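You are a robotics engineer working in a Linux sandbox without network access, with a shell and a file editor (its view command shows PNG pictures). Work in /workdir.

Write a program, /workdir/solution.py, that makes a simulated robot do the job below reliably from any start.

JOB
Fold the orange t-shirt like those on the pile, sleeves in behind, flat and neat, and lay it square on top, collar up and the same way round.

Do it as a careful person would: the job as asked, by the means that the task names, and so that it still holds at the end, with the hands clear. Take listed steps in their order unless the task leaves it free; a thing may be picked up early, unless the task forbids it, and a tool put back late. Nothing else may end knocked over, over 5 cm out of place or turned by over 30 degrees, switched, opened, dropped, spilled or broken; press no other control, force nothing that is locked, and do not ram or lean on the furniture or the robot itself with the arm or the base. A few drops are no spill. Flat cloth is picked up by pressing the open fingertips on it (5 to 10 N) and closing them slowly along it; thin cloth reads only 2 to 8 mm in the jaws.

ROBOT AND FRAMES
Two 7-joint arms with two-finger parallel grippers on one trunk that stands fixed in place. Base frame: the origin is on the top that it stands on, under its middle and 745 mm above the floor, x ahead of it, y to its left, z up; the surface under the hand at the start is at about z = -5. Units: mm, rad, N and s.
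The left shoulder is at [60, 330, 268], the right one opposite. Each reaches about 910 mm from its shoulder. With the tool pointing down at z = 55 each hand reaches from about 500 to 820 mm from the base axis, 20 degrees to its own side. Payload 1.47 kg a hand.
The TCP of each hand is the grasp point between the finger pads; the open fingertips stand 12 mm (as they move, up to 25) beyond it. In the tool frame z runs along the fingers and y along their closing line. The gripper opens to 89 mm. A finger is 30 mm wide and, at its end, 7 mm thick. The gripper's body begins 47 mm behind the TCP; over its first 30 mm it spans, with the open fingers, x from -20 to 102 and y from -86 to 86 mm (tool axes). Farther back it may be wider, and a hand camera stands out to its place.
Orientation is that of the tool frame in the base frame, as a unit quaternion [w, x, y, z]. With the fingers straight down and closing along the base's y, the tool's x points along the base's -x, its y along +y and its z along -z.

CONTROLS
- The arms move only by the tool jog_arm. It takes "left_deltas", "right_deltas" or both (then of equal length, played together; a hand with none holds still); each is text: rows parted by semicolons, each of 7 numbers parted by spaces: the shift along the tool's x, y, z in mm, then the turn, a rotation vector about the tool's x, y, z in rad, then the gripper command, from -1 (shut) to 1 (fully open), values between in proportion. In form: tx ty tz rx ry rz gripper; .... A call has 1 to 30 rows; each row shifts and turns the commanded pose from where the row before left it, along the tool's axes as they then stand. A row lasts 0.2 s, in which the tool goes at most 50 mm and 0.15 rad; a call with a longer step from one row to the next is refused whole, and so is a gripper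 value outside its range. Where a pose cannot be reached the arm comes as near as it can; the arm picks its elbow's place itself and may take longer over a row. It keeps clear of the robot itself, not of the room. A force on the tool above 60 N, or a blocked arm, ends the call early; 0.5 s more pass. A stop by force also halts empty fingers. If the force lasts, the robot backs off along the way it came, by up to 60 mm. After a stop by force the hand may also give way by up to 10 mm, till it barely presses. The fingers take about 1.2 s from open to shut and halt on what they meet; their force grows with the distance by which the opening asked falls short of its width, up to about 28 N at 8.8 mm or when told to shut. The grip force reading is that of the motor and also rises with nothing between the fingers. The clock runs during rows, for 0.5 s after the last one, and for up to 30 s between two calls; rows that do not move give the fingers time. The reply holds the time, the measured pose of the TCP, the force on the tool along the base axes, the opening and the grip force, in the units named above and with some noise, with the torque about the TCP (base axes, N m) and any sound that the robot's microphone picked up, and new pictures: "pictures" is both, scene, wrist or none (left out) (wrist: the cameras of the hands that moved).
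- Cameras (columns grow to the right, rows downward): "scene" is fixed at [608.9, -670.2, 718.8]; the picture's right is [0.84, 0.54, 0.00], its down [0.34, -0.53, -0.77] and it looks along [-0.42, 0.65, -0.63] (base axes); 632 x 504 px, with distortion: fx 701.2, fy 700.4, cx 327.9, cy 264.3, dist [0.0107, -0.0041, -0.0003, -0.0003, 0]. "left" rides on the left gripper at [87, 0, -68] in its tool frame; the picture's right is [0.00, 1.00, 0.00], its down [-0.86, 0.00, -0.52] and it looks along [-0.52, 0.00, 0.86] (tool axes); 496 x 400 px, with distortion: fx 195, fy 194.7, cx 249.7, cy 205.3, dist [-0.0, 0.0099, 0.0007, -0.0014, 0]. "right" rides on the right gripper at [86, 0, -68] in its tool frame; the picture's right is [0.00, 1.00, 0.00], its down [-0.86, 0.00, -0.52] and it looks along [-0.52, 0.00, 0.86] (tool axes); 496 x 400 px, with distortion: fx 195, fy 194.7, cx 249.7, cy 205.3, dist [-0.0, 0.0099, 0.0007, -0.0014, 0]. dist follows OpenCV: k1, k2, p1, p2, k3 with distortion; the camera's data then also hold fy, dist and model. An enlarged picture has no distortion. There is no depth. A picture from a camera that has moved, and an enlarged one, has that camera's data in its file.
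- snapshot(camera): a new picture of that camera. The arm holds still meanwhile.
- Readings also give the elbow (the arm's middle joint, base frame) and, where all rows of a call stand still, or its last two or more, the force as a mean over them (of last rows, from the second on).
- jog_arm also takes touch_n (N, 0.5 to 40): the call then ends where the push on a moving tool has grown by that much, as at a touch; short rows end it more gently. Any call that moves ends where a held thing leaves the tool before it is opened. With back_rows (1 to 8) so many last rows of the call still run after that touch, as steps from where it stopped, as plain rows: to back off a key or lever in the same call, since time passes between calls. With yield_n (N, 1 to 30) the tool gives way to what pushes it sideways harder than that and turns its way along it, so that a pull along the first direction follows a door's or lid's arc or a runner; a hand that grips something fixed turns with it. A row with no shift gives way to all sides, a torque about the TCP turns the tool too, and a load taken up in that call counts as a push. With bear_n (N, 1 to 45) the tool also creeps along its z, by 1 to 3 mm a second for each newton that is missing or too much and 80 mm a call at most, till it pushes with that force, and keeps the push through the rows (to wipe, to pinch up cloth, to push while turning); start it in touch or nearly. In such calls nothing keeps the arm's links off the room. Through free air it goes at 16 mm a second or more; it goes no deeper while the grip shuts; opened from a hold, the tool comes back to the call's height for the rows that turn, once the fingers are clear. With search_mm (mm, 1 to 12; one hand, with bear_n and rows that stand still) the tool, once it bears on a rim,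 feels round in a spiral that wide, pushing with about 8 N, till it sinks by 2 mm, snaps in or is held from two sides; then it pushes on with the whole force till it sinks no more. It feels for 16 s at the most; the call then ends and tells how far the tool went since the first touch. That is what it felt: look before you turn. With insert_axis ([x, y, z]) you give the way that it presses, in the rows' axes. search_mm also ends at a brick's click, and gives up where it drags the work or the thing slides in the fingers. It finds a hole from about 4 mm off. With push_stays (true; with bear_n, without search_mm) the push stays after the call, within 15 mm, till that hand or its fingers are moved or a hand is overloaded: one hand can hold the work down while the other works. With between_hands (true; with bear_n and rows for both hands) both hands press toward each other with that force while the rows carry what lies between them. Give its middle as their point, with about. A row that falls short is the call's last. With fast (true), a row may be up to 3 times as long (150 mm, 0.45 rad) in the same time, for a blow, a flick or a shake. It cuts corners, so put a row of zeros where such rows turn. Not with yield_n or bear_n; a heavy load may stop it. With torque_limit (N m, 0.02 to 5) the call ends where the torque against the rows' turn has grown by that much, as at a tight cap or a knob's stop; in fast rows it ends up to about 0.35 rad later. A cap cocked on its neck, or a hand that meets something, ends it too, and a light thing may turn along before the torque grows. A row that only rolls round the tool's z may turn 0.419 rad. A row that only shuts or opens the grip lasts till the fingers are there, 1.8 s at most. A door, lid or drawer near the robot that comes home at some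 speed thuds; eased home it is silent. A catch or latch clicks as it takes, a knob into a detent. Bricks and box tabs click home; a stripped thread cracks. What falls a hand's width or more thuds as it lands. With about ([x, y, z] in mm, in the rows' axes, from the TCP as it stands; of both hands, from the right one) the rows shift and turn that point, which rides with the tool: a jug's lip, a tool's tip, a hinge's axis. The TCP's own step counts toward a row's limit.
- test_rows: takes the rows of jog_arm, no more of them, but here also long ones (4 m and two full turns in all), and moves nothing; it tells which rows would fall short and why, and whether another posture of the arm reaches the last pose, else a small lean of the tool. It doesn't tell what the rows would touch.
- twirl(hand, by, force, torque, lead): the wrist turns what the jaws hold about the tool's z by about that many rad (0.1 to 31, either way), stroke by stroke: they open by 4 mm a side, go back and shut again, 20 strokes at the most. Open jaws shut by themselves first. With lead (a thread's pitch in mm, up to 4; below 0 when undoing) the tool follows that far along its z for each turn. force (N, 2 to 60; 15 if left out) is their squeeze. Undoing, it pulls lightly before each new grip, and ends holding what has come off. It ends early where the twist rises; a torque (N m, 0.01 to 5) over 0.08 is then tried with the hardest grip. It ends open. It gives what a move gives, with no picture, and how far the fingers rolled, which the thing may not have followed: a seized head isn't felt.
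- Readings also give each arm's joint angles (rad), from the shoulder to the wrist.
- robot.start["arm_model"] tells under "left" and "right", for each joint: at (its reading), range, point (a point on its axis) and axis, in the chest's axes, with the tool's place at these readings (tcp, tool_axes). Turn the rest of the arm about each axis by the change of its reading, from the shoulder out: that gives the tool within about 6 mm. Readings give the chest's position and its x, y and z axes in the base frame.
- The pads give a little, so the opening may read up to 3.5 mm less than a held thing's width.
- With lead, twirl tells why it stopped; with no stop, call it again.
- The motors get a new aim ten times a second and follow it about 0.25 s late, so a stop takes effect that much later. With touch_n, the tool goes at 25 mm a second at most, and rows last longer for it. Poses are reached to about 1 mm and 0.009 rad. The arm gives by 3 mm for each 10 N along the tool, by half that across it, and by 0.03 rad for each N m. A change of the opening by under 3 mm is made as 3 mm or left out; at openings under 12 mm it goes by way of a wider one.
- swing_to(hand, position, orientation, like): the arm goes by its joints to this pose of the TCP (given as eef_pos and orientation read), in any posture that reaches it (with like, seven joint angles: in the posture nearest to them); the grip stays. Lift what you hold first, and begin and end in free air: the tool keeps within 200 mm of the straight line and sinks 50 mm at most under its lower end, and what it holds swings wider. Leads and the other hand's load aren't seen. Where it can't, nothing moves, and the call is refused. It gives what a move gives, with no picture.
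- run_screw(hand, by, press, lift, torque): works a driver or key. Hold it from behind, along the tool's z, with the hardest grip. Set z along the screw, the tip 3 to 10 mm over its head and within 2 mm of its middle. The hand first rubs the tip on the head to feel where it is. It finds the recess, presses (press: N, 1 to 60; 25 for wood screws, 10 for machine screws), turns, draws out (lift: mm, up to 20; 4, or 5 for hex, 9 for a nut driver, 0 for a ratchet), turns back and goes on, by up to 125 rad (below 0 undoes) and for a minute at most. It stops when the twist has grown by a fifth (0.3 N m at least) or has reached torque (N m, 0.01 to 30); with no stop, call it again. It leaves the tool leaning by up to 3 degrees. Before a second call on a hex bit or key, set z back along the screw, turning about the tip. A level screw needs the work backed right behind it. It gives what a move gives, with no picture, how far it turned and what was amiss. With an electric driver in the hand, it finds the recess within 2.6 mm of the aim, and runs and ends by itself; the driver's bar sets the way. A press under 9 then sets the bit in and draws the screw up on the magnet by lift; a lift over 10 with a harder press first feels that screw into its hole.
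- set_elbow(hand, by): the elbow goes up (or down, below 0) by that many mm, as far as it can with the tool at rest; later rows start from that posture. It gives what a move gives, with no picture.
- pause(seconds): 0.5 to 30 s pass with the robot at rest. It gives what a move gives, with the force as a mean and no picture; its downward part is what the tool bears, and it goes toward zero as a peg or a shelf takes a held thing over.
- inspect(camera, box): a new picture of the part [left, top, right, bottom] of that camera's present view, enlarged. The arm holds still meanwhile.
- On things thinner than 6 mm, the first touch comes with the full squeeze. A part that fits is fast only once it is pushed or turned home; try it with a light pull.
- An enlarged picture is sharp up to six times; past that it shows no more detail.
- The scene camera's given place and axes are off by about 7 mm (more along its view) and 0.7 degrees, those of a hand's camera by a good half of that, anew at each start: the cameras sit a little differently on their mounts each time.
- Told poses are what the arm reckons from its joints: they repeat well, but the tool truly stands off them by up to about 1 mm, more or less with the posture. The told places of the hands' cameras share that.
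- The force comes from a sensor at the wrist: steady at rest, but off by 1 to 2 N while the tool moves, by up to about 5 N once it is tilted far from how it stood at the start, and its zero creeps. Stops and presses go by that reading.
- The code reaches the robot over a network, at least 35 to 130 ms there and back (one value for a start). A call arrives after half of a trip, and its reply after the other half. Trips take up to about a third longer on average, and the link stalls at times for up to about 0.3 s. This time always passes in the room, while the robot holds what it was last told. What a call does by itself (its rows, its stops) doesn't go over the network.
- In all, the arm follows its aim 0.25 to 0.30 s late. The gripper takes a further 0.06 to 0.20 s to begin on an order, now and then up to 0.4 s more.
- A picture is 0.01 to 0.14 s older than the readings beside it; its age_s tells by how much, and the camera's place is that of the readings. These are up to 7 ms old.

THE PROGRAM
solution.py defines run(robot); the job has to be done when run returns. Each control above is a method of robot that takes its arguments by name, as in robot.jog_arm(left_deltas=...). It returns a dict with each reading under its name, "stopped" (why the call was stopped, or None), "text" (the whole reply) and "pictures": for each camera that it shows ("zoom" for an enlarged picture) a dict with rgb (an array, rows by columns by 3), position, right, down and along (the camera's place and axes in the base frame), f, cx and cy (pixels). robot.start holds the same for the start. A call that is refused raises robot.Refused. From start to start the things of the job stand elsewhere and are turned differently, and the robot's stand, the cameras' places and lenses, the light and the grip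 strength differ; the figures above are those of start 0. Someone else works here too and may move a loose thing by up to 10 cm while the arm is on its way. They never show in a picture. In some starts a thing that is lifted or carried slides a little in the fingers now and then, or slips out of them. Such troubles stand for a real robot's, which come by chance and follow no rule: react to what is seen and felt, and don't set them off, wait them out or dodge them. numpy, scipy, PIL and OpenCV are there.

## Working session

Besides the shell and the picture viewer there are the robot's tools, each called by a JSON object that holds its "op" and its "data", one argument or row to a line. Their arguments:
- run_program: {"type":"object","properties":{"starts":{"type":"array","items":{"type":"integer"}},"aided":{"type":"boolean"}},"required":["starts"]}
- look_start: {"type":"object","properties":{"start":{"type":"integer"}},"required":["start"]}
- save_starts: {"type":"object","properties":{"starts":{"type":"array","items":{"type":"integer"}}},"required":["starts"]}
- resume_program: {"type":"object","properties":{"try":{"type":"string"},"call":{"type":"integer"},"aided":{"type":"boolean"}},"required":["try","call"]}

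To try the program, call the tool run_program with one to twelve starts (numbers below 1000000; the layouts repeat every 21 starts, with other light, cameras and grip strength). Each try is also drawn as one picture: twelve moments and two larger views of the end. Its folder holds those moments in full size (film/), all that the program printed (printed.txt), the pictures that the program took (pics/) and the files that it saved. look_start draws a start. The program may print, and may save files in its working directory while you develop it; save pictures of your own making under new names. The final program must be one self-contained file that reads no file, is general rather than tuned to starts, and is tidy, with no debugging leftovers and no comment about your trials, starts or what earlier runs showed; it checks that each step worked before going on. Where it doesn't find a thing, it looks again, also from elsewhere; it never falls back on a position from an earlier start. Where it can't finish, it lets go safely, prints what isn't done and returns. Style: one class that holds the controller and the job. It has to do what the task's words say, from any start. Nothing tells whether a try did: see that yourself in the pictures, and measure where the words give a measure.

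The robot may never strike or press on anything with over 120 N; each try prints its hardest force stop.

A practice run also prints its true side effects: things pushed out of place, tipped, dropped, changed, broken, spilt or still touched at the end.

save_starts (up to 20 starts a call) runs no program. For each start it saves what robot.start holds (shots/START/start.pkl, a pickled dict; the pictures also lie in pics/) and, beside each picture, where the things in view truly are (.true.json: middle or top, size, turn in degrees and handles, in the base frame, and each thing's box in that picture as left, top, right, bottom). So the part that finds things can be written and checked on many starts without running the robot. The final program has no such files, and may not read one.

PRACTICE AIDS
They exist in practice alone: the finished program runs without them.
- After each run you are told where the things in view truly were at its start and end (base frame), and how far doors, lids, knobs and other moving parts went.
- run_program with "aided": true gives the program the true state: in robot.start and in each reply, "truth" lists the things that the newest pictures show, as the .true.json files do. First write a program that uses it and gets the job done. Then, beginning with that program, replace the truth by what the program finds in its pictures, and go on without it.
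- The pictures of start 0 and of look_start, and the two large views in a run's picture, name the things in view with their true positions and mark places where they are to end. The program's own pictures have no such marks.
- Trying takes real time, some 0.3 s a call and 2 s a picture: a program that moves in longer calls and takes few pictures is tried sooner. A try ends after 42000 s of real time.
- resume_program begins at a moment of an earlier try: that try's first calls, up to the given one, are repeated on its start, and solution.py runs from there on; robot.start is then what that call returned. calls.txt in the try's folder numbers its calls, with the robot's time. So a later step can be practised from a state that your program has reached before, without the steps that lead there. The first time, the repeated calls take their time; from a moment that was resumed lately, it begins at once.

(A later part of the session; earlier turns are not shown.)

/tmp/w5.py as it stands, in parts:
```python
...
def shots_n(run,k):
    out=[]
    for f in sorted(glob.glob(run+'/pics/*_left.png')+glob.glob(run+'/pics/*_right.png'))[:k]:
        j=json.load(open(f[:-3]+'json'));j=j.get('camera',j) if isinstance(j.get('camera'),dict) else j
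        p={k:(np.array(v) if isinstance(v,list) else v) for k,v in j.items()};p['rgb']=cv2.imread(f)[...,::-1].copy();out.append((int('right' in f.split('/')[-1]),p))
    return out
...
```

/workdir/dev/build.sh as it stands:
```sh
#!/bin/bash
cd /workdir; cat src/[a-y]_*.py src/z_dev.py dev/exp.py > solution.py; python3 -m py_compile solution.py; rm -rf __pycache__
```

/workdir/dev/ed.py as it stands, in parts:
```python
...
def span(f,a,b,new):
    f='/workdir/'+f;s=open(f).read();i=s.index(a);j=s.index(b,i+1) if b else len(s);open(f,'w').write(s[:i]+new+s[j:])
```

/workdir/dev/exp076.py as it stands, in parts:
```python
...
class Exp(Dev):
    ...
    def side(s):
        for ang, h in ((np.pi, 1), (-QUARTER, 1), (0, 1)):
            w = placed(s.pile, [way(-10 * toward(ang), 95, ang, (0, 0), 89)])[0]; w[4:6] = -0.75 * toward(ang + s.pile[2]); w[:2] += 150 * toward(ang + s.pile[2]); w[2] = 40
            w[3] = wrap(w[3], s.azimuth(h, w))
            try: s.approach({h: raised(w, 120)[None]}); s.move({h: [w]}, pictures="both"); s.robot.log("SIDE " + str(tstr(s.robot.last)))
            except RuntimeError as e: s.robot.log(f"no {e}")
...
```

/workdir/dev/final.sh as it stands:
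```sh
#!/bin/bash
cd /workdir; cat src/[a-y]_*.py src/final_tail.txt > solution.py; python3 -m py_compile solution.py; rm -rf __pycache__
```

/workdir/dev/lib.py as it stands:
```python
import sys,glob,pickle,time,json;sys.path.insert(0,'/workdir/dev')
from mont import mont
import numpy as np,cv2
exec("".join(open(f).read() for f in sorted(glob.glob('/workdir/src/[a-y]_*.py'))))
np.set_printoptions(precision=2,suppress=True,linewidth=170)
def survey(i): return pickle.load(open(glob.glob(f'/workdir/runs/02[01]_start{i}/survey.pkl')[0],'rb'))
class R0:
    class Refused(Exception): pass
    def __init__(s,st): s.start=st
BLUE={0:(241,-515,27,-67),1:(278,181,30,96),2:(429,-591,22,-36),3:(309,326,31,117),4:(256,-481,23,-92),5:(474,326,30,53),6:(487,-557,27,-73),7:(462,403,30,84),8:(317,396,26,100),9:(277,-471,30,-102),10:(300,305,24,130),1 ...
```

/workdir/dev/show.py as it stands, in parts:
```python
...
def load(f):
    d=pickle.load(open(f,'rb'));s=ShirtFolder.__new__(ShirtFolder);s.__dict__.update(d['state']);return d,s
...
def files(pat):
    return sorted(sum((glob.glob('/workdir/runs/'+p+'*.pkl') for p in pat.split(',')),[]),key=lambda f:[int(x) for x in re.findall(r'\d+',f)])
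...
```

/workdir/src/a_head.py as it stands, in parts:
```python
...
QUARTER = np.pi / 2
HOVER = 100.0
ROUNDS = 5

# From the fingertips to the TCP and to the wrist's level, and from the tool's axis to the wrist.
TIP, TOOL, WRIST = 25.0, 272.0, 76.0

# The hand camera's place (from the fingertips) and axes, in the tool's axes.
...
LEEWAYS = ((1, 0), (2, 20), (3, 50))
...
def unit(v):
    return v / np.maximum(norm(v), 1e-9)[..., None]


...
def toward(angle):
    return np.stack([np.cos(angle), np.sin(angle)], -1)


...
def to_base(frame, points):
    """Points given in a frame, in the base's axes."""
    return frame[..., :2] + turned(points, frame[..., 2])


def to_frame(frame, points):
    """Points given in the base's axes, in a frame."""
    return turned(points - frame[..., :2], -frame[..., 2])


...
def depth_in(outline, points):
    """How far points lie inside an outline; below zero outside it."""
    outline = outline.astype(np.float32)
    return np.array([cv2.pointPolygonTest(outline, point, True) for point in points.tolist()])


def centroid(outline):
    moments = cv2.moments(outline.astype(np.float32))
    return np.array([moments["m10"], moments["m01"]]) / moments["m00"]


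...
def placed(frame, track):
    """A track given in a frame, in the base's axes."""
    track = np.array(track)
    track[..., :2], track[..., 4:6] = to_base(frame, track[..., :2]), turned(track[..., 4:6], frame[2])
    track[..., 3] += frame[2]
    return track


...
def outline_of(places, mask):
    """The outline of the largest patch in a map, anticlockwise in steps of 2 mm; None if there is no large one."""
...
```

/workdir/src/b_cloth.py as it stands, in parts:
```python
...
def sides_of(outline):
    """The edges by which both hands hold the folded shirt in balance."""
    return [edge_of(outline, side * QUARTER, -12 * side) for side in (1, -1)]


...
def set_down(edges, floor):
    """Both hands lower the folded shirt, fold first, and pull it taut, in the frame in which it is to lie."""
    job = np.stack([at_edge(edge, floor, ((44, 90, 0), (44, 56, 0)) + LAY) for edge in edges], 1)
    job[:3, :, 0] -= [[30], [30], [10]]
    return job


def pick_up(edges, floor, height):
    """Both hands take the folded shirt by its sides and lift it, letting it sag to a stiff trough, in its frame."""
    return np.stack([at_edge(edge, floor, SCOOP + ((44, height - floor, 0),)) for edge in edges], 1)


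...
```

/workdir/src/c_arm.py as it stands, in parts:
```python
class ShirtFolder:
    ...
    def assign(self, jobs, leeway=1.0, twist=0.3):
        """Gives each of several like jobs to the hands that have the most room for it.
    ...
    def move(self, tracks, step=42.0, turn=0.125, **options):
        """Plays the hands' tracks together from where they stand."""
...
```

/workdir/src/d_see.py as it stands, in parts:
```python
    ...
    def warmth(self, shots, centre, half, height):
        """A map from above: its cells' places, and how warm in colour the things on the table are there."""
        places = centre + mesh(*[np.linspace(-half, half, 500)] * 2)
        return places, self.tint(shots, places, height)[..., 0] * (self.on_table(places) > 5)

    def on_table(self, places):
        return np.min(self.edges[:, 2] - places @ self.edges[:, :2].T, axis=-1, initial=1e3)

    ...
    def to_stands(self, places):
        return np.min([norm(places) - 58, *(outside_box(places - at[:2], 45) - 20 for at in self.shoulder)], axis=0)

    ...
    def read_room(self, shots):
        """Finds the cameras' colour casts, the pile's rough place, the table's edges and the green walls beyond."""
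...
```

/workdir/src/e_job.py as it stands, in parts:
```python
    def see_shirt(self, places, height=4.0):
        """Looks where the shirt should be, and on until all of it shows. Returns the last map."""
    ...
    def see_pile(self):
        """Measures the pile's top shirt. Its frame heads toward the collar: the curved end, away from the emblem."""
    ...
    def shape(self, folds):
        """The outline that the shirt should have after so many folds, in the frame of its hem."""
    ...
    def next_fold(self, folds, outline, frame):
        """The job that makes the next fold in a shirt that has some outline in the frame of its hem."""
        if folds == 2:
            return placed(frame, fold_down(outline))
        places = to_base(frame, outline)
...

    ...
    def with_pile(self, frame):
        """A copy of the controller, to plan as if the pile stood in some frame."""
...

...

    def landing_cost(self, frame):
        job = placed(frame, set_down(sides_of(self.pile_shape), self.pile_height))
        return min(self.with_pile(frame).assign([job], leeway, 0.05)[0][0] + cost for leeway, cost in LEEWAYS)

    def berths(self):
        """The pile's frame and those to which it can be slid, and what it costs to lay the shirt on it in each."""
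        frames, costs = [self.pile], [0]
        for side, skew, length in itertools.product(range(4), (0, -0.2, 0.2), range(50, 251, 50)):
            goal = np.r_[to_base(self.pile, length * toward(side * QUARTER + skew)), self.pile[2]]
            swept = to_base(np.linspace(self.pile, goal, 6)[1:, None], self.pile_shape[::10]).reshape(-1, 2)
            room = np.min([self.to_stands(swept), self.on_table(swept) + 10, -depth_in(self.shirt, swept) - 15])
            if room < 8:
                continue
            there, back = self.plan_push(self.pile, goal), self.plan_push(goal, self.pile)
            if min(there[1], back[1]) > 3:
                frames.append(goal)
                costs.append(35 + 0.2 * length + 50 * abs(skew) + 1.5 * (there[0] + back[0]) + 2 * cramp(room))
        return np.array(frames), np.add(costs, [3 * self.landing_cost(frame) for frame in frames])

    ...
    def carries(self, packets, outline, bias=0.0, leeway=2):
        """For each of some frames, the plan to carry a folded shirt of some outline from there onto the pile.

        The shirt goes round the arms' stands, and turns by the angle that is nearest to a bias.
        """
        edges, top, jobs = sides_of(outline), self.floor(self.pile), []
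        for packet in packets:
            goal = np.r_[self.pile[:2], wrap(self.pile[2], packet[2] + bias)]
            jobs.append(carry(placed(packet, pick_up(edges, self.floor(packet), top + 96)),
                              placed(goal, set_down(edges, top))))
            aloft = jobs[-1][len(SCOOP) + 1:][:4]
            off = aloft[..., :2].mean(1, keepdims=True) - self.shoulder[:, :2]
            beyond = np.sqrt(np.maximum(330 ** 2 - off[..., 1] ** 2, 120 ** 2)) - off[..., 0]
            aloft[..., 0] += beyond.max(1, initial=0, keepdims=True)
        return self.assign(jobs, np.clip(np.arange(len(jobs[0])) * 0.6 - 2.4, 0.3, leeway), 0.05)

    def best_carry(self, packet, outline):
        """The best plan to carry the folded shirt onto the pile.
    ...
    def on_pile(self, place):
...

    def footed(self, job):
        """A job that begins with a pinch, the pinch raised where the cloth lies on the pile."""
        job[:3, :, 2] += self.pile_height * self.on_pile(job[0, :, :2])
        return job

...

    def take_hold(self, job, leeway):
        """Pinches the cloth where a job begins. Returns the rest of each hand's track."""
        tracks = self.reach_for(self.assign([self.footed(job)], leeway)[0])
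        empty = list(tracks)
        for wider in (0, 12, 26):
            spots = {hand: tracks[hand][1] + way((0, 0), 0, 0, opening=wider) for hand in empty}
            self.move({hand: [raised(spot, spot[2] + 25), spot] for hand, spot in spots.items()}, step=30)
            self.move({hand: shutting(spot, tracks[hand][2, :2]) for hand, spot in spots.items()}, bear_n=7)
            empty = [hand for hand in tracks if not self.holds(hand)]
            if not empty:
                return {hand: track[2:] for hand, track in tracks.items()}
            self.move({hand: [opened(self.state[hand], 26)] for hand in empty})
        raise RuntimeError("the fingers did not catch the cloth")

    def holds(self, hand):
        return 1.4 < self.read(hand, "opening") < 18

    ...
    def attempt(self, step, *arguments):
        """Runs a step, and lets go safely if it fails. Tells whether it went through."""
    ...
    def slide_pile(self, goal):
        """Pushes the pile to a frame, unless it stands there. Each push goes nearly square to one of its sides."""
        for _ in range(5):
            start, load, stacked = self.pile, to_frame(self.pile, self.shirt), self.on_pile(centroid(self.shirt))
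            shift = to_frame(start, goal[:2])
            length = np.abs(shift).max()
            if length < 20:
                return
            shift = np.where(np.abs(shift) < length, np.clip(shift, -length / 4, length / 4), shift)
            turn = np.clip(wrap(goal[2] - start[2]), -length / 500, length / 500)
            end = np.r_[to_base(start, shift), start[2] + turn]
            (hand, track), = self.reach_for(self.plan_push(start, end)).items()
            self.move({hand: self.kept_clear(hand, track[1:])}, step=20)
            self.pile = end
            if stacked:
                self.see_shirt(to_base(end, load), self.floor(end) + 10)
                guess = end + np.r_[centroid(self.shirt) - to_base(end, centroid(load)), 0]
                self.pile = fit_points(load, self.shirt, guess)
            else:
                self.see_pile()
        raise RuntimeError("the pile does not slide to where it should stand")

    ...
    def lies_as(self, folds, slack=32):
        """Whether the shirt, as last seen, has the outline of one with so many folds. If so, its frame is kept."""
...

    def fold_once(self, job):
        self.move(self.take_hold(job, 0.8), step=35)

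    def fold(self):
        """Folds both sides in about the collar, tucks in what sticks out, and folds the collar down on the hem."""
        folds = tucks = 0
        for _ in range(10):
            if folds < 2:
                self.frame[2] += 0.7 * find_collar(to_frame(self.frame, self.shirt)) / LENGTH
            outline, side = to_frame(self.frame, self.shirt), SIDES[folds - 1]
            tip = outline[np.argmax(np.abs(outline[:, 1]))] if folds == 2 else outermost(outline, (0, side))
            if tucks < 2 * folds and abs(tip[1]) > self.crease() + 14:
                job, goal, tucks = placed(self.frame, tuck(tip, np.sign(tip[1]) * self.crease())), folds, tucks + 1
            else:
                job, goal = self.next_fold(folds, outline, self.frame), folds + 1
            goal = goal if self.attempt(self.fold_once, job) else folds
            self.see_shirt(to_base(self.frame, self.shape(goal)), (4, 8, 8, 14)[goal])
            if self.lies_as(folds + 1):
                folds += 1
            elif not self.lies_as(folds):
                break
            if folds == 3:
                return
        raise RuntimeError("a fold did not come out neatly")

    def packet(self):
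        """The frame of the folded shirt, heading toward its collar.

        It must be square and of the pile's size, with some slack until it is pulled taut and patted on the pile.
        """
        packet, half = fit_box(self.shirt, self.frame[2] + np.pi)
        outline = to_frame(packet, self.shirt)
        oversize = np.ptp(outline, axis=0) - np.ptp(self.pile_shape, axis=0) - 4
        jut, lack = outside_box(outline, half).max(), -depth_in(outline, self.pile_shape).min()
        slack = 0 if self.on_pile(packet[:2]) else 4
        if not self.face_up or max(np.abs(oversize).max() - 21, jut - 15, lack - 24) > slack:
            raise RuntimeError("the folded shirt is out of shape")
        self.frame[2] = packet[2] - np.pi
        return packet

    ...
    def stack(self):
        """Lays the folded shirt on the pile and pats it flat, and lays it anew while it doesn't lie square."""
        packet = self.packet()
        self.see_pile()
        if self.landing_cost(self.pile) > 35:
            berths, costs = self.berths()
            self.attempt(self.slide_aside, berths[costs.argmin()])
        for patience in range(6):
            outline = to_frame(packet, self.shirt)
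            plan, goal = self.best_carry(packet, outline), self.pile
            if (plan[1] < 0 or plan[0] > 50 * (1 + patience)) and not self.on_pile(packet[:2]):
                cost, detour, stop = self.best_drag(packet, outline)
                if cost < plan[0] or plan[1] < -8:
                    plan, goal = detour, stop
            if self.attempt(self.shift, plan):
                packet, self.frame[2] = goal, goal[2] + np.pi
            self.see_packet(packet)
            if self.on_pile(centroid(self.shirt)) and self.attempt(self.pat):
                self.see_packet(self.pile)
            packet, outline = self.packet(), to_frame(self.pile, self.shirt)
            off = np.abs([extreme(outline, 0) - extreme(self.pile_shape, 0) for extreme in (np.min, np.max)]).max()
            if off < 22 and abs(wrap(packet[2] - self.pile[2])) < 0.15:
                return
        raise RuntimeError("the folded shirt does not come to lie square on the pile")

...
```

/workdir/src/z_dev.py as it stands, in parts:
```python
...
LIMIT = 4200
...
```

```bash
cd /workdir && python3 - <<'E'
import sys;sys.path.insert(0,'dev');from ed import *
sub('src/a_head.py','''ROUNDS = 5
''','''ROUNDS = 5

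# The least opening that shut fingers read on cloth, and on all the layers of a folded side.
THIN, THICK = 1.4, 2.55
''')
sub('src/e_job.py','''    def take_hold(self, job, leeway):
        """Pinches the cloth where a job begins. Returns the rest of each hand's track."""''','''    def take_hold(self, job, leeway, thickness=THIN):
        """Pinches some thickness of cloth where a job begins. Returns the rest of each hand's track."""''')
sub('src/e_job.py','for wider in (0, 12, 26):','for wider, least in ((0, thickness), (12, thickness), (26, THIN)):')
sub('src/e_job.py','if not self.holds(hand)]','if not self.holds(hand, least)]')
sub('src/e_job.py','''    def holds(self, hand):
        return 1.4 <''','''    def holds(self, hand, least=THIN):
        return least <''')
sub('src/e_job.py','''    def fold_once(self, job):
        self.move(self.take_hold(job, 0.8), step=35)''','''    def fold_once(self, job, thickness):
        self.move(self.take_hold(job, 0.8, thickness), step=35)''')
sub('src/e_job.py','self.attempt(self.fold_once, job) else','self.attempt(self.fold_once, job, THICK if goal == 3 else THIN) else')
span('src/e_job.py','    def landing_cost','    def berths','''    def landing_cost(self, frame):
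        """What it costs to lay the shirt on the pile in a frame or, once it lies there, to take it up again."""
        planner, edges, top = self.with_pile(frame), sides_of(self.pile_shape), self.pile_height
        if self.stacked():
            return planner.assign([placed(frame, pick_up(edges, top, top + LIFT))], 0.3, 0.05)[0][0]
        job = placed(frame, set_down(edges, top))
        return min(planner.assign([job], leeway, 0.05)[0][0] + cost for leeway, cost in LEEWAYS)

''')
sub('src/e_job.py','top + 96','top + LIFT')
sub('src/a_head.py','HOVER = 100.0\n','HOVER, LIFT = 100.0, 96.0\n')
sub('src/e_job.py','''            room = np.min([self.to_stands(swept), self.on_table(swept) + 10, -depth_in(self.shirt, swept) - 15])
''','''            to_shirt = np.inf if self.stacked() else -depth_in(self.shirt, swept).max()
            room = min(self.to_stands(swept).min(), self.on_table(swept).min() + 10, to_shirt - 15)
''')
sub('src/e_job.py','''    def footed(self''','''    def stacked(self):
        """Whether the shirt, as last seen, lies on the pile."""
        return self.on_pile(centroid(self.shirt))

    def footed(self''')
sub('src/e_job.py','self.pile, to_frame(self.pile, self.shirt), self.on_pile(centroid(self.shirt))','self.pile, to_frame(self.pile, self.shirt), self.stacked()')
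sub('src/e_job.py','if self.on_pile(centroid(self.shirt)) and self.attempt(self.pat)','if self.stacked() and self.attempt(self.pat)')
span('src/e_job.py','        packet = self.packet()\n        self.see_pile()','            plan, goal = self.best_carry','''        packet = self.packet()
        self.see_pile()
        for patience in range(6):
            if (not patience or self.stacked()) and self.landing_cost(self.pile) > 35:
                berths, costs = self.berths()
                self.attempt(self.slide_aside, berths[costs.argmin()])
                packet = self.packet()
            outline = to_frame(packet, self.shirt)
''')
sub('src/e_job.py','and not self.on_pile(packet[:2]):','and not self.stacked():')
sub('src/e_job.py','slack = 0 if self.on_pile(packet[:2]) else 4','slack = 0 if self.stacked() else 4')
sub('src/e_job.py','if off < 22 and','if off < 21 + patience and')
E
sed -n '/def packet/,/def shift/p;/def stack(/,/def fold_and/p' src/e_job.py; awk 'length>120{print FILENAME": "FNR}' src/[a-y]*.py; grep -n "LOOK\|LIES 2\|HOLD" runs/079_start42014/log.txt | cut -c1-120; sed -n '74,78p;110,114p' runs/080_start63018/calls.txt | cut -c1-100
```

```text
    def packet(self):
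        """The frame of the folded shirt, heading toward its collar.

        It must be square and of the pile's size, with some slack until it is pulled taut and patted on the pile.
        """
        packet, half = fit_box(self.shirt, self.frame[2] + np.pi)
        outline = to_frame(packet, self.shirt)
        oversize = np.ptp(outline, axis=0) - np.ptp(self.pile_shape, axis=0) - 4
        jut, lack = outside_box(outline, half).max(), -depth_in(outline, self.pile_shape).min()
        slack = 0 if self.stacked() else 4
        if not self.face_up or max(np.abs(oversize).max() - 21, jut - 15, lack - 24) > slack:
            raise RuntimeError("the folded shirt is out of shape")
        self.frame[2] = packet[2] - np.pi
        return packet

    def shift(self, plan):
    def stack(self):
        """Lays the folded shirt on the pile and pats it flat, and lays it anew while it doesn't lie square."""
        packet = self.packet()
        self.see_pile()
        for patience in range(6):
            if (not patience or self.stacked()) and self.landing_cost(self.pile) > 35:
                berths, costs = self.berths()
                self.attempt(self.slide_aside, berths[costs.argmin()])
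                packet = self.packet()
            outline = to_frame(packet, self.shirt)
            plan, goal = self.best_carry(packet, outline), self.pile
            if (plan[1] < 0 or plan[0] > 50 * (1 + patience)) and not self.stacked():
                cost, detour, stop = self.best_drag(packet, outline)
                if cost < plan[0] or plan[1] < -8:
                    plan, goal = detour, stop
            if self.attempt(self.shift, plan):
                packet, self.frame[2] = goal, goal[2] + np.pi
            self.see_packet(packet)
            if self.stacked() and self.attempt(self.pat):
                self.see_packet(self.pile)
            packet, outline = self.packet(), to_frame(self.pile, self.shirt)
            off = np.abs([extreme(outline, 0) - extreme(self.pile_shape, 0) for extreme in (np.min, np.max)]).max()
            if off < 21 + patience and abs(wrap(packet[2] - self.pile[2])) < 0.15:
                return
        raise RuntimeError("the folded shirt does not come to lie square on the pile")

    def fold_and_stack(self):
18:#17 [68s t=None] LOOK 01_see_pile z=-7.3 None
21:#17 [234s t=None] HOLD room=27 cost=0 1:[363.0, 263.0] yaw=1.3 tilt=0.38,0.38 j3=0.0
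27:#23 [271s t=None] LOOK 02_see_pile z=-7.3 None
33:#27 [371s t=None] LOOK 03_spread z=-7.3 None
36:#27 [425s t=None] HOLD room=23 cost=0 1:[61.0, 146.0] yaw=-0.6 tilt=0.00,0.00 j3=0.0
50:#39 [984s t=None] LOOK 04_trail_out z=-7.3 None
51:#39 [985s t=None] HOLD room=4 cost=24 0:[99.0, 92.0] yaw=0.4 tilt=0.14,0.14 j3=-0.6 1:[497.0, 225.0] yaw=3.2 tilt=0.0
62:#50 [1521s t=None] LOOK 05_free_hem z=-7.3 None
64:#50 [1541s t=None] HOLD room=16 cost=6 1:[94.0, -58.0] yaw=0.0 tilt=0.04,0.40 j3=-0.0 0:[374.0, -28.0] yaw=0.1 tilt=0
78:#64 [2088s t=None] LOOK 06_turn_over z=-7.3 None
80:#64 [2091s t=None] HOLD room=12 cost=13 0:[532.0, 256.0] yaw=1.3 tilt=0.09,0.57 j3=0.2 1:[438.0, -38.0] yaw=1.3 tilt=
90:#74 [2256s t=None] LOOK 07_fold z=-7.3 None
92:#74 [2257s t=None] HOLD room=2 cost=26 0:[235.0, 360.0] yaw=1.4 tilt=0.03,0.56 j3=0.5 1:[87.0, 86.0] yaw=1.4 tilt=0.0
105:#86 [2493s t=None] LOOK 08_fold z=-7.3 None
107:#88 [2495s t=None] LOOK 09_fold z=-7.3 None
108:#88 [2495s t=None] LIES 2 True miss=13 sur=32 up=False [393.48 347.6    4.51]
109:#88 [2495s t=None] HOLD room=35 cost=0 1:[438.0, 13.0] yaw=1.4 tilt=0.00,0.55 j3=0.0
118:#97 [2675s t=None] LOOK 10_fold z=-7.3 None
120:#97 [2675s t=None] LIES 2 True miss=14 sur=10 up=False [401.19 344.64   4.43]
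121:#97 [2676s t=None] HOLD room=3 cost=34 0:[351.0, -67.0] yaw=-0.3 tilt=0.24,0.45 j3=0.2 1:[226.0, -50.0] yaw=2.9 tilt
132:#108 [2919s t=None] LOOK 11_fold z=-7.3 None
136:#110 [2924s t=None] LOOK 12_see_pile z=-7.3 None
137:#110 [2927s t=None] HOLD room=22 cost=2 1:[312.0, 297.0] yaw=1.4 tilt=0.40,0.34 j3=0.2 0:[453.0, 274.0] yaw=-1.7 til
151:#124 [3435s t=None] LOOK 13_see_packet z=-7.3 None
152:#124 [3435s t=None] HOLD room=31 cost=0 0:[341.0, 447.0] yaw=-0.2 tilt=0.00,0.00 j3=0.0
160:#132 [3709s t=None] LOOK 14_see_packet z=-7.3 None
163:#132 [3709s t=None] HOLD room=24 cost=2 0:[459.0, 634.0] yaw=-1.8 tilt=0.29,0.29 j3=0.0
169:#138 [3754s t=None] LOOK 15_slide_pile z=-7.3 None
74 278.0 s jog_arm
75 278.1 s inspect
76 280.0 s jog_arm
77 284.2 s swing_to
78 286.4 s swing_to
110 378.8 s swing_to
111 380.2 s swing_to
112 380.3 s inspect
113 390.4 s jog_arm
114 391.3 s jog_arm
```

```bash
cd /workdir && grep -n "THICK\|def stacked\|LIFT\|TABLE_HALF" src/[a-y]*.py | cut -c1-140 && cat > dev/exp.py <<'E'
RESUME = {63018: "080_start63018/07_", 42014: "079_start42014/10_"}; LIMIT = 9000
class Exp(Dev):
    saved = None
    def vary(s, n): pass
    def look(s, places, height=4.0, margin=50.0):
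        if s.saved is None: return super().look(places, height, margin)
        d, s.saved = s.saved, None; places = d["places"]
        centre = (places.min(0) + places.max(0)) / 2
        places = places[np.argmax(places @ toward(np.arange(16) * np.pi / 8).T, axis=0)]
        return s.warmth([(d["hand"], d["pic"])], centre, np.abs(places + margin * unit(places - centre) - centre).max() + 30, d["height"])
    def resumed(s, n):
        s.saved = d = pickle.load(open(glob.glob(f"/workdir/runs/{RESUME[n]}*.pkl")[0], "rb"))
        s.see_shirt(d["places"], 8); s.lies_as(2)
        s.attempt(s.fold_once, s.next_fold(2, to_frame(s.frame, s.shirt), s.frame), THICK)
        s.see_shirt(to_base(s.frame, s.shape(3)), 14); s.lies_as(3); s.packet()
E
bash dev/build.sh
```

```text
src/a_head.py:30:HOVER, LIFT = 100.0, 96.0
src/a_head.py:34:THIN, THICK = 1.4, 2.55
src/a_head.py:60:TABLE_HALF = np.array([678.0, 378.0])
src/a_head.py:301:        for normal, half in zip((angle, angle + QUARTER), TABLE_HALF):
src/a_head.py:308:        found.append((votes, angle, *(TABLE_HALF + middle), *(TABLE_HALF - middle)))
src/e_job.py:156:            return planner.assign([placed(frame, pick_up(edges, top, top + LIFT))], 0.3, 0.05)[0][0]
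src/e_job.py:189:            jobs.append(carry(placed(packet, pick_up(edges, self.floor(packet), top + LIFT)),
src/e_job.py:232:    def stacked(self):
src/e_job.py:496:            goal = goal if self.attempt(self.fold_once, job, THICK if goal == 3 else THIN) else folds
```

{"op": "resume_program", "data": {
  "try": "080_start63018",
  "call": 74
}}

```text
start 63018: the program ran to its end; ended at 314 s after 14 calls; force stops 0; side effects: none; picture: runs/081_start63018/film.png
truly, at the start (base frame, mm): orange t-shirt middle [292.0, 271.0, 16.0], its own corners (two of the hem, then the upper outer ends) [[311.0, 272.0, -8.0], [258.0, 312.0, -8.0], [224.0, 337.0, -4.0], [381.0, 229.0, -9.0]], the middle of its top edge [248.0, 377.0, -8.0], 24% lying open; folded blue t-shirt middle [178.0, -85.0, 22.0], turned -98.0 degrees; folded green t-shirt middle [189.0, -83.0, 0.0], turned -101.0 degrees
truly, at the end (base frame, mm): orange t-shirt middle [455.0, -2.0, 5.0], its own corners (two of the hem, then the upper outer ends) [[509.0, -53.0, 0.0], [465.0, -86.0, -4.0], [485.0, -26.0, 22.0], [500.0, -24.0, 0.0]], the middle of its top edge [502.0, -100.0, -2.0], 27% lying open
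```

```bash
cd /workdir; cut -c1-210 runs/081_start63018/log.txt; python3 dev/show.py '080_start63018/08,081_start63018/' 3 600 170
```

```text
#75 [0s t=278.0] LIES 2 True miss=5 sur=9 up=False [490.65 -68.23   2.06]
#75 [1s t=278.0] HOLD room=15 cost=14 1:[234.0, 258.0] yaw=0.5 tilt=0.18,0.43 j3=-0.1 0:[365.0, 329.0] yaw=0.7 tilt=0.20,0.46 j3=0.0
#76 [2s t=280.2]   move<settle<approach<reach_for<reach_for  363 188 484 o=45.1 F=0 0 -0 q=0.4 -0.5 0.0 1.8 0.1 1.7 -0.7 | 138 -129 576 o=23.4 F=0 -0 0 q=1.2 -0.5 -0.0 1.4 -0.0 2.2 -1.5
#77 [7s t=284.5]   swing<swing<swing_in_turn<approach<reach  363 188 484 o=45.1 F=0 0 -0 q=0.4 -0.5 0.0 1.8 0.1 1.7 -0.7 | 230 256 114 o=23.4 F=0 -0 0 q=1.4 0.5 -0.1 1.7 -0.1 0.8 0.9
#78 [8s t=286.7]   swing<swing<swing_in_turn<approach<reach  369 331 114 o=45.1 F=-0 -0 -0 q=-0.0 -0.2 -0.0 2.6 0.1 1.0 0.6 | 230 256 114 o=23.4 F=0 -0 0 q=1.4 0.5 -0.1 1.7 -0.1 0.8 0.9
#79 [10s t=287.9]   move<settle<approach<reach_for<reach_for  370 331 114 o=45.1 F=-0 0 -0 q=-0.0 -0.2 -0.0 2.6 0.1 1.0 0.6 | 230 256 114 o=44.4 F=0 -0 0 q=1.4 0.5 -0.1 1.7 -0.1 0.8 0.9
#80 [16s t=289.4]   move<take_hold<fold_once  370 331 19 o=45.1 F=-0 -0 4 q=-0.0 0.1 -0.0 2.7 0.1 0.6 0.5 | 231 256 20 o=44.8 F=0 -1 3 q=1.4 0.7 -0.1 1.8 -0.1 0.6 0.9
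#81 [59s t=292.8]   move<take_hold<fold_once  382 312 20 o=2.1 F=-1 1 10 q=0.0 0.1 0.0 2.6 0.1 0.6 0.6 | 240 238 20 o=3.8 F=-0 -1 9 q=1.4 0.6 -0.1 1.9 -0.1 0.5 0.9
#82 [91s t=295.1]   move<take_hold<fold_once  382 312 21 o=25.5 F=-1 1 2 q=0.0 0.1 0.0 2.6 0.1 0.6 0.6 | 240 238 20 o=3.8 F=-1 -1 10 q=1.4 0.6 -0.1 1.9 -0.1 0.5 0.9
#83 [108s t=296.4]   move<take_hold<fold_once  369 330 15 o=58.1 F=1 -2 8 q=-0.0 0.1 -0.0 2.7 0.1 0.6 0.5 | 240 238 20 o=3.8 F=-1 -1 10 q=1.4 0.6 -0.1 1.9 -0.1 0.5 0.9
#84 [157s t=299.7]   move<take_hold<fold_once  380 313 19 o=3.8 F=-1 1 11 q=0.0 0.1 0.0 2.6 0.1 0.6 0.6 | 240 238 20 o=3.8 F=-1 -1 10 q=1.4 0.6 -0.1 1.9 -0.1 0.5 0.9
#85 [225s t=306.6]   move<fold_once  567 -45 132 o=24.5 F=-0 0 -0 q=0.5 0.9 0.2 0.9 -0.1 1.5 1.4 | 426 -128 131 o=24.1 F=0 -0 -0 q=0.3 -0.1 0.0 2.5 0.6 0.7 -0.6
#86 [229s t=309.8]   swing<swing<swing_in_turn<approach<look  232 202 575 o=24.5 F=0 0 -0 q=0.6 -0.5 0.0 1.4 0.0 2.2 1.3 | 426 -127 130 o=24.1 F=0 -1 0 q=0.3 -0.1 0.0 2.5 0.6 0.7 -0.6
#87 [230s t=312.0]   swing<swing<swing_in_turn<approach<look  232 201 574 o=24.5 F=0 0 -0 q=0.6 -0.5 0.0 1.4 0.0 2.2 1.3 | 373 -33 486 o=24.1 F=0 -1 0 q=0.5 -0.0 0.3 1.3 0.0 1.9 0.2
#87 [230s t=312.0] POSTURE off by 0.26 wanted [ 0.8 -0.   0.   1.3 -0.   1.9  0.2]
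#88 [232s t=313.6]   move<settle<approach<look<look  232 202 574 o=24.5 F=0 0 -0 q=0.6 -0.5 0.0 1.4 0.0 2.2 1.3 | 373 -33 485 o=88.9 F=0 -0 0 q=0.5 -0.0 0.3 1.3 0.0 1.9 0.2
#89 [233s t=None] LOOK 08_resumed z=-10.0 None
#89 [233s t=None] LIES 3 True miss=22 sur=3 up=True [499.31 -86.19   2.09]
#89 [233s t=None] PACKET [267. 115.] -0.91 over [-2. 11.] jut 4 lack 9 edges [274. 156. 242.  70.]
```

View /workdir/dev/m.png

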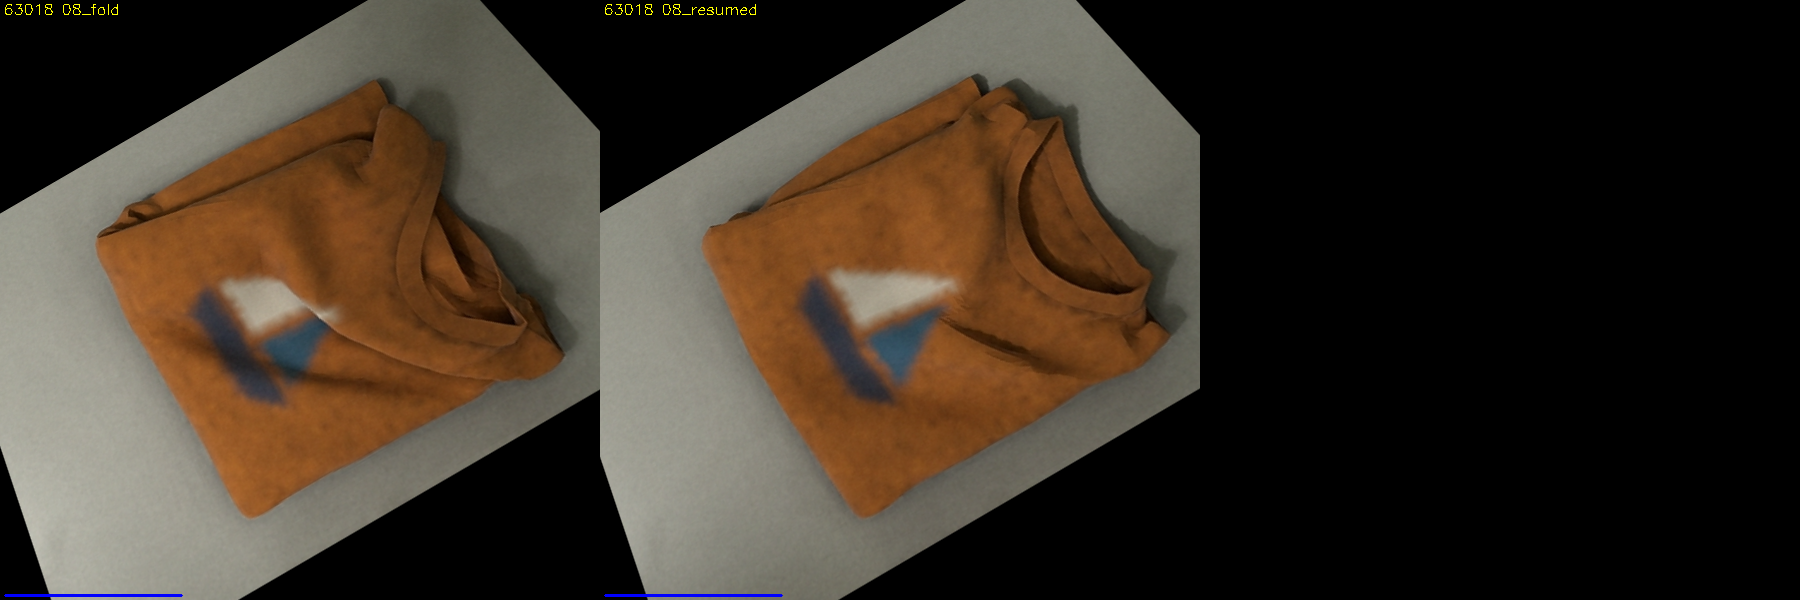

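```bash
cd /workdir && printf 'RESUME = {}; LIMIT = 9000\nclass Exp(Dev):\n    def vary(s, n): pass\n' > /tmp/exp_plain.py && cp dev/exp.py dev/exp_resume.py && cp /tmp/exp_plain.py dev/exp.py && bash dev/build.sh && cat > /tmp/b.py <<'E'
import sys;sys.path.insert(0,'/workdir/dev');sys.path.insert(0,'/tmp')
from w5 import *
for pat in sys.argv[1].split(','):
    f=[x for x in files(pat+'/') if 'see_packet' in x];f=f[1] if '63018' in pat else f[-1]
    d,s=load(f);p,h=s.pile,s.pile_half
    if '63018' in pat: s.read_room(shots_n(f.rsplit('/',1)[0],12));s.pile,s.pile_half=p,h
    pl,w=s.warmth([(d['hand'],d['pic'])],s.pile[:2],220,d['height']);s.shirt=outline_of(pl,w>.45);s.face_up=True
    pk=s.packet();o=to_frame(pk,s.shirt);c=s.landing_cost(s.pile);plan=s.best_carry(pk,o)
    print(pat,s.stacked(),f'landing {c:.0f} carry cost {plan[0]:.0f} room {plan[1]:.0f}',flush=True)
    if c>35:
        t=time.time();b,cs=s.berths();g=b[cs.argmin()];load_=to_frame(s.pile,s.shirt)
        print('  berth',(g-s.pile).round(),cs.min().round(),cs[0].round(),f'{time.time()-t:.0f}s')
        s.pile=g;s.shirt=to_base(g,load_);pk=s.packet();plan=s.best_carry(pk,to_frame(pk,s.shirt));print(f'  then landing {s.landing_cost(s.pile):.0f} carry cost {plan[0]:.0f} room {plan[1]:.0f}',flush=True)
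E
export OMP_NUM_THREADS=1; (python3 /tmp/b.py 080_start63018,080_start63012,080_start63002,080_start63011,080_start63000,080_start63017 > /tmp/o0 2>&1 & python3 /tmp/b.py 080_start63015,080_start63016,080_start63019,080_start63014,080_start63006,080_start63005 >/tmp/o1 2>&1; wait); cat /tmp/o0 /tmp/o1
```

```text
080_start63018 True landing 249 carry cost 247 room -25
  berth [ 65. 189.   0.] 160.0 744.0 14s
  then landing 12 carry cost 16 room 11
080_start63012 True landing 32 carry cost 36 room 1
080_start63002 True landing 303 carry cost 213 room -27
  berth [-41.  29.   0.] 66.0 909.0 23s
  then landing 6 carry cost 4 room 18
080_start63011 True landing 132 carry cost 146 room -14
  berth [  6. -50.   0.] 61.0 396.0 22s
  then landing 5 carry cost 3 room 18
080_start63000 True landing 5 carry cost 4 room 20
080_start63017 True landing 4 carry cost 2 room 20
080_start63015 True landing 11 carry cost 9 room 15
080_start63016 True landing 333 carry cost 122 room -10
  berth [ 7. 50.  0.] 66.0 995.0 31s
  then landing 7 carry cost 5 room 19
080_start63019 True landing 7 carry cost 7 room 15
080_start63014 True landing 11 carry cost 4 room 17
080_start63006 True landing 355 carry cost 287 room -35
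  berth [-18.  47.   0.] 61.0 1067.0 25s
  then landing 5 carry cost 3 room 19
080_start63005 True landing 191 carry cost 83 room -3
  berth [-27. -42.   0.] 83.0 574.0 27s
  then landing 4 carry cost 2 room 20
```

```bash
cd /workdir && cat dev/dr.sh && timeout 560 bash dev/dr.sh 18 15 2>&1 | tail -30 | cut -c1-170
```

```text
cd /workdir; dev/build.sh; python3 dev/dry.py $@ 2>&1 | grep -v "^Done" | uniq | cut -c1-220 | tail -60; cd /tmp/mock; for i in ${@:-$(seq 0 19)}; do grep -H "WHY.*=" start$i/log.txt | sed 's/.log.txt.*WHY//' | head -4; done
The orange shirt lies folded on the pile.
15 t 238.4 calls 110 cpu 114 rooms 30/0 24/0 27/0 18/3 11/13 23/5 10/26 19/2 30/0 14/15 sites 205 90 17 3 80 least [-14. -15.  11.] [20. 47. 93.]
The orange shirt lies folded on the pile.
18 t 232.4 calls 111 cpu 180 rooms 31/0 25/0 16/12 20/5 19/10 8/31 35/0 14/66 19/3 sites 470 284 34 3 275 least [ 6. 12.  8.] [ 44.  79. 100.]
start18 fold_once arms6-8@1/21=8 L:lim11@14/21=9 R:lock7@8/21=18
start18 logged arms22-5@25/26=13
start15 fold_once R:lock7@2/21=9 R:pile0@17/21=10 R:lean0@11/21=17 arms6-8@0/21=17
```

```bash
cd /workdir && bash dev/final.sh && cp solution.py old/final_082.py && wc solution.py && tail -5 solution.py && grep -n "open(\|pickle\|truth" solution.py
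```

```text
 1612 10674 87456 solution.py
            print("Not done: the orange shirt does not lie neatly folded on the pile.")


def run(robot):
    ShirtFolder(robot).do_job()
```

{"op": "run_program", "data": {
  "starts": [84018,84019,84014,84015,84002,84001,84003,84010,84012,84005,84006,84016]
}}

```text
start 84018: the program ran to its end; ended at 442 s after 126 calls; force stops 0; side effects: none; picture: runs/082_start84018/film.png
truly, at the start (base frame, mm): orange t-shirt middle [292.0, 271.0, 16.0], its own corners (two of the hem, then the upper outer ends) [[311.0, 272.0, -8.0], [258.0, 312.0, -8.0], [224.0, 337.0, -4.0], [381.0, 229.0, -9.0]], the middle of its top edge [248.0, 377.0, -8.0], 24% lying open; folded blue t-shirt middle [178.0, -85.0, 22.0], turned -98.0 degrees
truly, at the end (base frame, mm): orange t-shirt middle [161.0, -88.0, 46.0], its own corners (two of the hem, then the upper outer ends) [[235.0, -72.0, 42.0], [213.0, -128.0, 39.0], [144.0, -86.0, 49.0], [221.0, -62.0, 56.0]], the middle of its top edge [272.0, -104.0, 34.0], 24% lying open
The orange shirt lies folded on the pile.

start 84019: the program ran to its end; ended at 514 s after 138 calls; force stops 0; side effects: none; picture: runs/082_start84019/film.png
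truly, at the start (base frame, mm): orange t-shirt middle [222.0, -180.0, 21.0], its own corners (two of the hem, then the upper outer ends) [[204.0, -173.0, -3.0], [236.0, -232.0, -3.0], [256.0, -269.0, 1.0], [159.0, -104.0, -3.0]], the middle of its top edge [217.0, -295.0, -3.0], 24% lying open; folded blue t-shirt middle [286.0, 157.0, 27.0], turned 116.0 degrees; folded green t-shirt middle [280.0, 152.0, 6.0], turned 114.0 degrees
truly, at the end (base frame, mm): orange t-shirt middle [300.0, 160.0, 48.0], its own corners (two of the hem, then the upper outer ends) [[250.0, 89.0, 45.0], [234.0, 152.0, 46.0], [277.0, 108.0, 55.0], [249.0, 179.0, 49.0]], the middle of its top edge [203.0, 92.0, 39.0], 29% lying open
The orange shirt lies folded on the pile.

start 84014: the program ran to its end; ended at 504 s after 139 calls; force stops 0; side effects: none; picture: runs/082_start84014/film.png
truly, at the start (base frame, mm): orange t-shirt middle [163.0, 78.0, 18.0], its own corners (two of the hem, then the upper outer ends) [[145.0, 81.0, -6.0], [190.0, 32.0, -6.0], [219.0, 1.0, -2.0], [83.0, 135.0, -7.0]], the middle of its top edge [189.0, -34.0, -6.0], 24% lying open; folded blue t-shirt middle [394.0, 403.0, 24.0], turned 75.0 degrees; folded green t-shirt middle [380.0, 398.0, 3.0], turned 72.0 degrees
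truly, at the end (base frame, mm): orange t-shirt middle [400.0, 401.0, 47.0], its own corners (two of the hem, then the upper outer ends) [[340.0, 395.0, 39.0], [334.0, 439.0, 45.0], [362.0, 434.0, 43.0], [384.0, 440.0, 42.0]], the middle of its top edge [289.0, 418.0, 38.0], 26% lying open
Trouble in free_hem: there is no free way for the arms.
Trouble in free_hem: there is no free way for the arms.
The orange shirt lies folded on the pile.

start 84015: the program ran to its end; ended at 456 s after 132 calls; force stops 0; side effects: none; picture: runs/082_start84015/film.png
truly, at the start (base frame, mm): orange t-shirt middle [113.0, -155.0, 25.0], its own corners (two of the hem, then the upper outer ends) [[129.0, -144.0, 1.0], [62.0, -141.0, 1.0], [20.0, -140.0, 5.0], [211.0, -139.0, 1.0]], the middle of its top edge [16.0, -94.0, 1.0], 24% lying open; folded blue t-shirt middle [443.0, -270.0, 31.0], turned -24.0 degrees; folded green t-shirt middle [443.0, -259.0, 10.0], turned -26.0 degrees
truly, at the end (base frame, mm): orange t-shirt middle [437.0, -287.0, 53.0], its own corners (two of the hem, then the upper outer ends) [[445.0, -214.0, 50.0], [495.0, -231.0, 49.0], [419.0, -248.0, 65.0], [467.0, -274.0, 52.0]], the middle of its top edge [474.0, -178.0, 43.0], 28% lying open
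The orange shirt lies folded on the pile.

start 84002: the program ran to its end; ended at 557 s after 162 calls; force stops 0; side effects: none; picture: runs/082_start84002/film.png
truly, at the start (base frame, mm): orange t-shirt middle [212.0, -137.0, 17.0], its own corners (two of the hem, then the upper outer ends) [[229.0, -130.0, -7.0], [166.0, -110.0, -7.0], [125.0, -97.0, -3.0], [310.0, -147.0, -8.0]], the middle of its top edge [135.0, -51.0, -7.0], 24% lying open; folded blue t-shirt middle [429.0, -591.0, 22.0], turned -36.0 degrees; folded green t-shirt middle [428.0, -575.0, 1.0], turned -38.0 degrees
truly, at the end (base frame, mm): orange t-shirt middle [424.0, -617.0, 46.0], its own corners (two of the hem, then the upper outer ends) [[437.0, -559.0, 41.0], [487.0, -561.0, 40.0], [405.0, -564.0, 49.0], [454.0, -599.0, 47.0]], the middle of its top edge [476.0, -529.0, 34.0], 26% lying open
The orange shirt lies folded on the pile.

start 84001: the program ran to its end; ended at 643 s after 171 calls; force stops 0; side effects: none; picture: runs/082_start84001/film.png
truly, at the start (base frame, mm): orange t-shirt middle [223.0, -232.0, 25.0], its own corners (two of the hem, then the upper outer ends) [[204.0, -233.0, 0.0], [259.0, -271.0, 0.0], [294.0, -295.0, 4.0], [132.0, -193.0, 0.0]], the middle of its top edge [271.0, -336.0, 1.0], 24% lying open; folded blue t-shirt middle [278.0, 181.0, 30.0], turned 96.0 degrees; folded green t-shirt middle [266.0, 170.0, 9.0], turned 93.0 degrees
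truly, at the end (base frame, mm): orange t-shirt middle [294.0, 174.0, 52.0], its own corners (two of the hem, then the upper outer ends) [[229.0, 101.0, 47.0], [220.0, 191.0, 47.0], [230.0, 152.0, 54.0], [304.0, 112.0, 53.0]], the middle of its top edge [187.0, 145.0, 43.0], 28% lying open
Trouble in turn_over: stopped in row 4 (left hand): the held thing left the tool; the commanded pose is now the measured one.
The orange shirt lies folded on the pile.

start 84003: the program ran to its end; ended at 442 s after 125 calls; force stops 0; side effects: none; picture: runs/082_start84003/film.png
truly, at the start (base frame, mm): orange t-shirt middle [205.0, -68.0, 26.0], its own corners (two of the hem, then the upper outer ends) [[186.0, -69.0, 1.0], [241.0, -107.0, 1.0], [276.0, -131.0, 5.0], [114.0, -29.0, 1.0]], the middle of its top edge [253.0, -172.0, 1.0], 24% lying open; folded blue t-shirt middle [309.0, 326.0, 31.0], turned 117.0 degrees; folded green t-shirt middle [303.0, 321.0, 10.0], turned 114.0 degrees
truly, at the end (base frame, mm): orange t-shirt middle [318.0, 350.0, 53.0], its own corners (two of the hem, then the upper outer ends) [[254.0, 306.0, 47.0], [251.0, 343.0, 49.0], [291.0, 300.0, 55.0], [299.0, 371.0, 52.0]], the middle of its top edge [218.0, 285.0, 43.0], 29% lying open
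The orange shirt lies folded on the pile.

start 84010: the program ran to its end; ended at 445 s after 123 calls; force stops 0; side effects: none; picture: runs/082_start84010/film.png
truly, at the start (base frame, mm): orange t-shirt middle [303.0, -188.0, 18.0], its own corners (two of the hem, then the upper outer ends) [[287.0, -199.0, -6.0], [353.0, -205.0, -6.0], [395.0, -209.0, -2.0], [204.0, -199.0, -7.0]], the middle of its top edge [396.0, -255.0, -6.0], 24% lying open; folded blue t-shirt middle [299.0, 300.0, 23.0], turned 137.0 degrees; folded green t-shirt middle [296.0, 294.0, 2.0], turned 135.0 degrees
truly, at the end (base frame, mm): orange t-shirt middle [307.0, 320.0, 46.0], its own corners (two of the hem, then the upper outer ends) [[280.0, 240.0, 41.0], [243.0, 292.0, 40.0], [322.0, 263.0, 54.0], [291.0, 337.0, 43.0]], the middle of its top edge [222.0, 241.0, 36.0], 27% lying open
The orange shirt lies folded on the pile.

start 84012: the program ran to its end; ended at 546 s after 146 calls; force stops 0; side effects: none; picture: runs/082_start84012/film.png
truly, at the start (base frame, mm): orange t-shirt middle [254.0, -238.0, 23.0], its own corners (two of the hem, then the upper outer ends) [[236.0, -244.0, -2.0], [299.0, -267.0, -2.0], [339.0, -281.0, 2.0], [156.0, -223.0, -2.0]], the middle of its top edge [327.0, -327.0, -1.0], 24% lying open; folded blue t-shirt middle [238.0, 121.0, 28.0], turned 92.0 degrees; folded green t-shirt middle [226.0, 115.0, 7.0], turned 89.0 degrees
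truly, at the end (base frame, mm): orange t-shirt middle [262.0, 135.0, 50.0], its own corners (two of the hem, then the upper outer ends) [[186.0, 89.0, 44.0], [206.0, 157.0, 47.0], [223.0, 73.0, 58.0], [242.0, 176.0, 47.0]], the middle of its top edge [144.0, 121.0, 40.0], 27% lying open
The orange shirt lies folded on the pile.

start 84005: the program ran to its end; ended at 1572 s after 369 calls; force stops 0; side effects: none; picture: runs/082_start84005/film.png
truly, at the start (base frame, mm): orange t-shirt middle [176.0, 55.0, 25.0], its own corners (two of the hem, then the upper outer ends) [[163.0, 69.0, 0.0], [165.0, 3.0, 0.0], [167.0, -39.0, 4.0], [153.0, 151.0, 0.0]], the middle of its top edge [121.0, -46.0, 0.0], 24% lying open; folded blue t-shirt middle [474.0, 326.0, 30.0], turned 53.0 degrees; folded green t-shirt middle [458.0, 326.0, 9.0], turned 50.0 degrees
truly, at the end (base frame, mm): orange t-shirt middle [496.0, 313.0, 51.0], its own corners (two of the hem, then the upper outer ends) [[421.0, 342.0, 49.0], [448.0, 380.0, 45.0], [453.0, 344.0, 46.0], [518.0, 322.0, 46.0]], the middle of its top edge [385.0, 360.0, 42.0], 30% lying open
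Trouble in free_hem: the arms have no room for the next step.
Trouble in fold_and_stack: the shirt does not come to lie flat on its face.
The orange shirt lies folded on the pile.

start 84006: the program ran to its end; ended at 434 s after 124 calls; force stops 0; side effects: none; picture: runs/082_start84006/film.png
truly, at the start (base frame, mm): orange t-shirt middle [204.0, -148.0, 21.0], its own corners (two of the hem, then the upper outer ends) [[217.0, -134.0, -3.0], [151.0, -144.0, -3.0], [109.0, -151.0, 1.0], [297.0, -114.0, -3.0]], the middle of its top edge [97.0, -106.0, -3.0], 24% lying open; folded blue t-shirt middle [487.0, -557.0, 27.0], turned -73.0 degrees; folded green t-shirt middle [491.0, -547.0, 6.0], turned -76.0 degrees
truly, at the end (base frame, mm): orange t-shirt middle [469.0, -559.0, 50.0], its own corners (two of the hem, then the upper outer ends) [[533.0, -536.0, 42.0], [545.0, -562.0, 49.0], [489.0, -559.0, 60.0], [488.0, -535.0, 50.0]], the middle of its top edge [576.0, -520.0, 39.0], 28% lying open
The orange shirt lies folded on the pile.

start 84016: the program ran to its end; ended at 478 s after 137 calls; force stops 0; side effects: none; picture: runs/082_start84016/film.png
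truly, at the start (base frame, mm): orange t-shirt middle [177.0, -138.0, 20.0], its own corners (two of the hem, then the upper outer ends) [[194.0, -145.0, -5.0], [162.0, -86.0, -4.0], [141.0, -50.0, 0.0], [241.0, -213.0, -5.0]], the middle of its top edge [180.0, -23.0, -4.0], 24% lying open; folded blue t-shirt middle [62.0, -570.0, 25.0], turned -103.0 degrees; folded green t-shirt middle [72.0, -572.0, 4.0], turned -106.0 degrees
truly, at the end (base frame, mm): orange t-shirt middle [40.0, -560.0, 49.0], its own corners (two of the hem, then the upper outer ends) [[110.0, -563.0, 40.0], [103.0, -618.0, 42.0], [82.0, -560.0, 58.0], [108.0, -524.0, 55.0]], the middle of its top edge [158.0, -566.0, 37.0], 27% lying open
The orange shirt lies folded on the pile.
```

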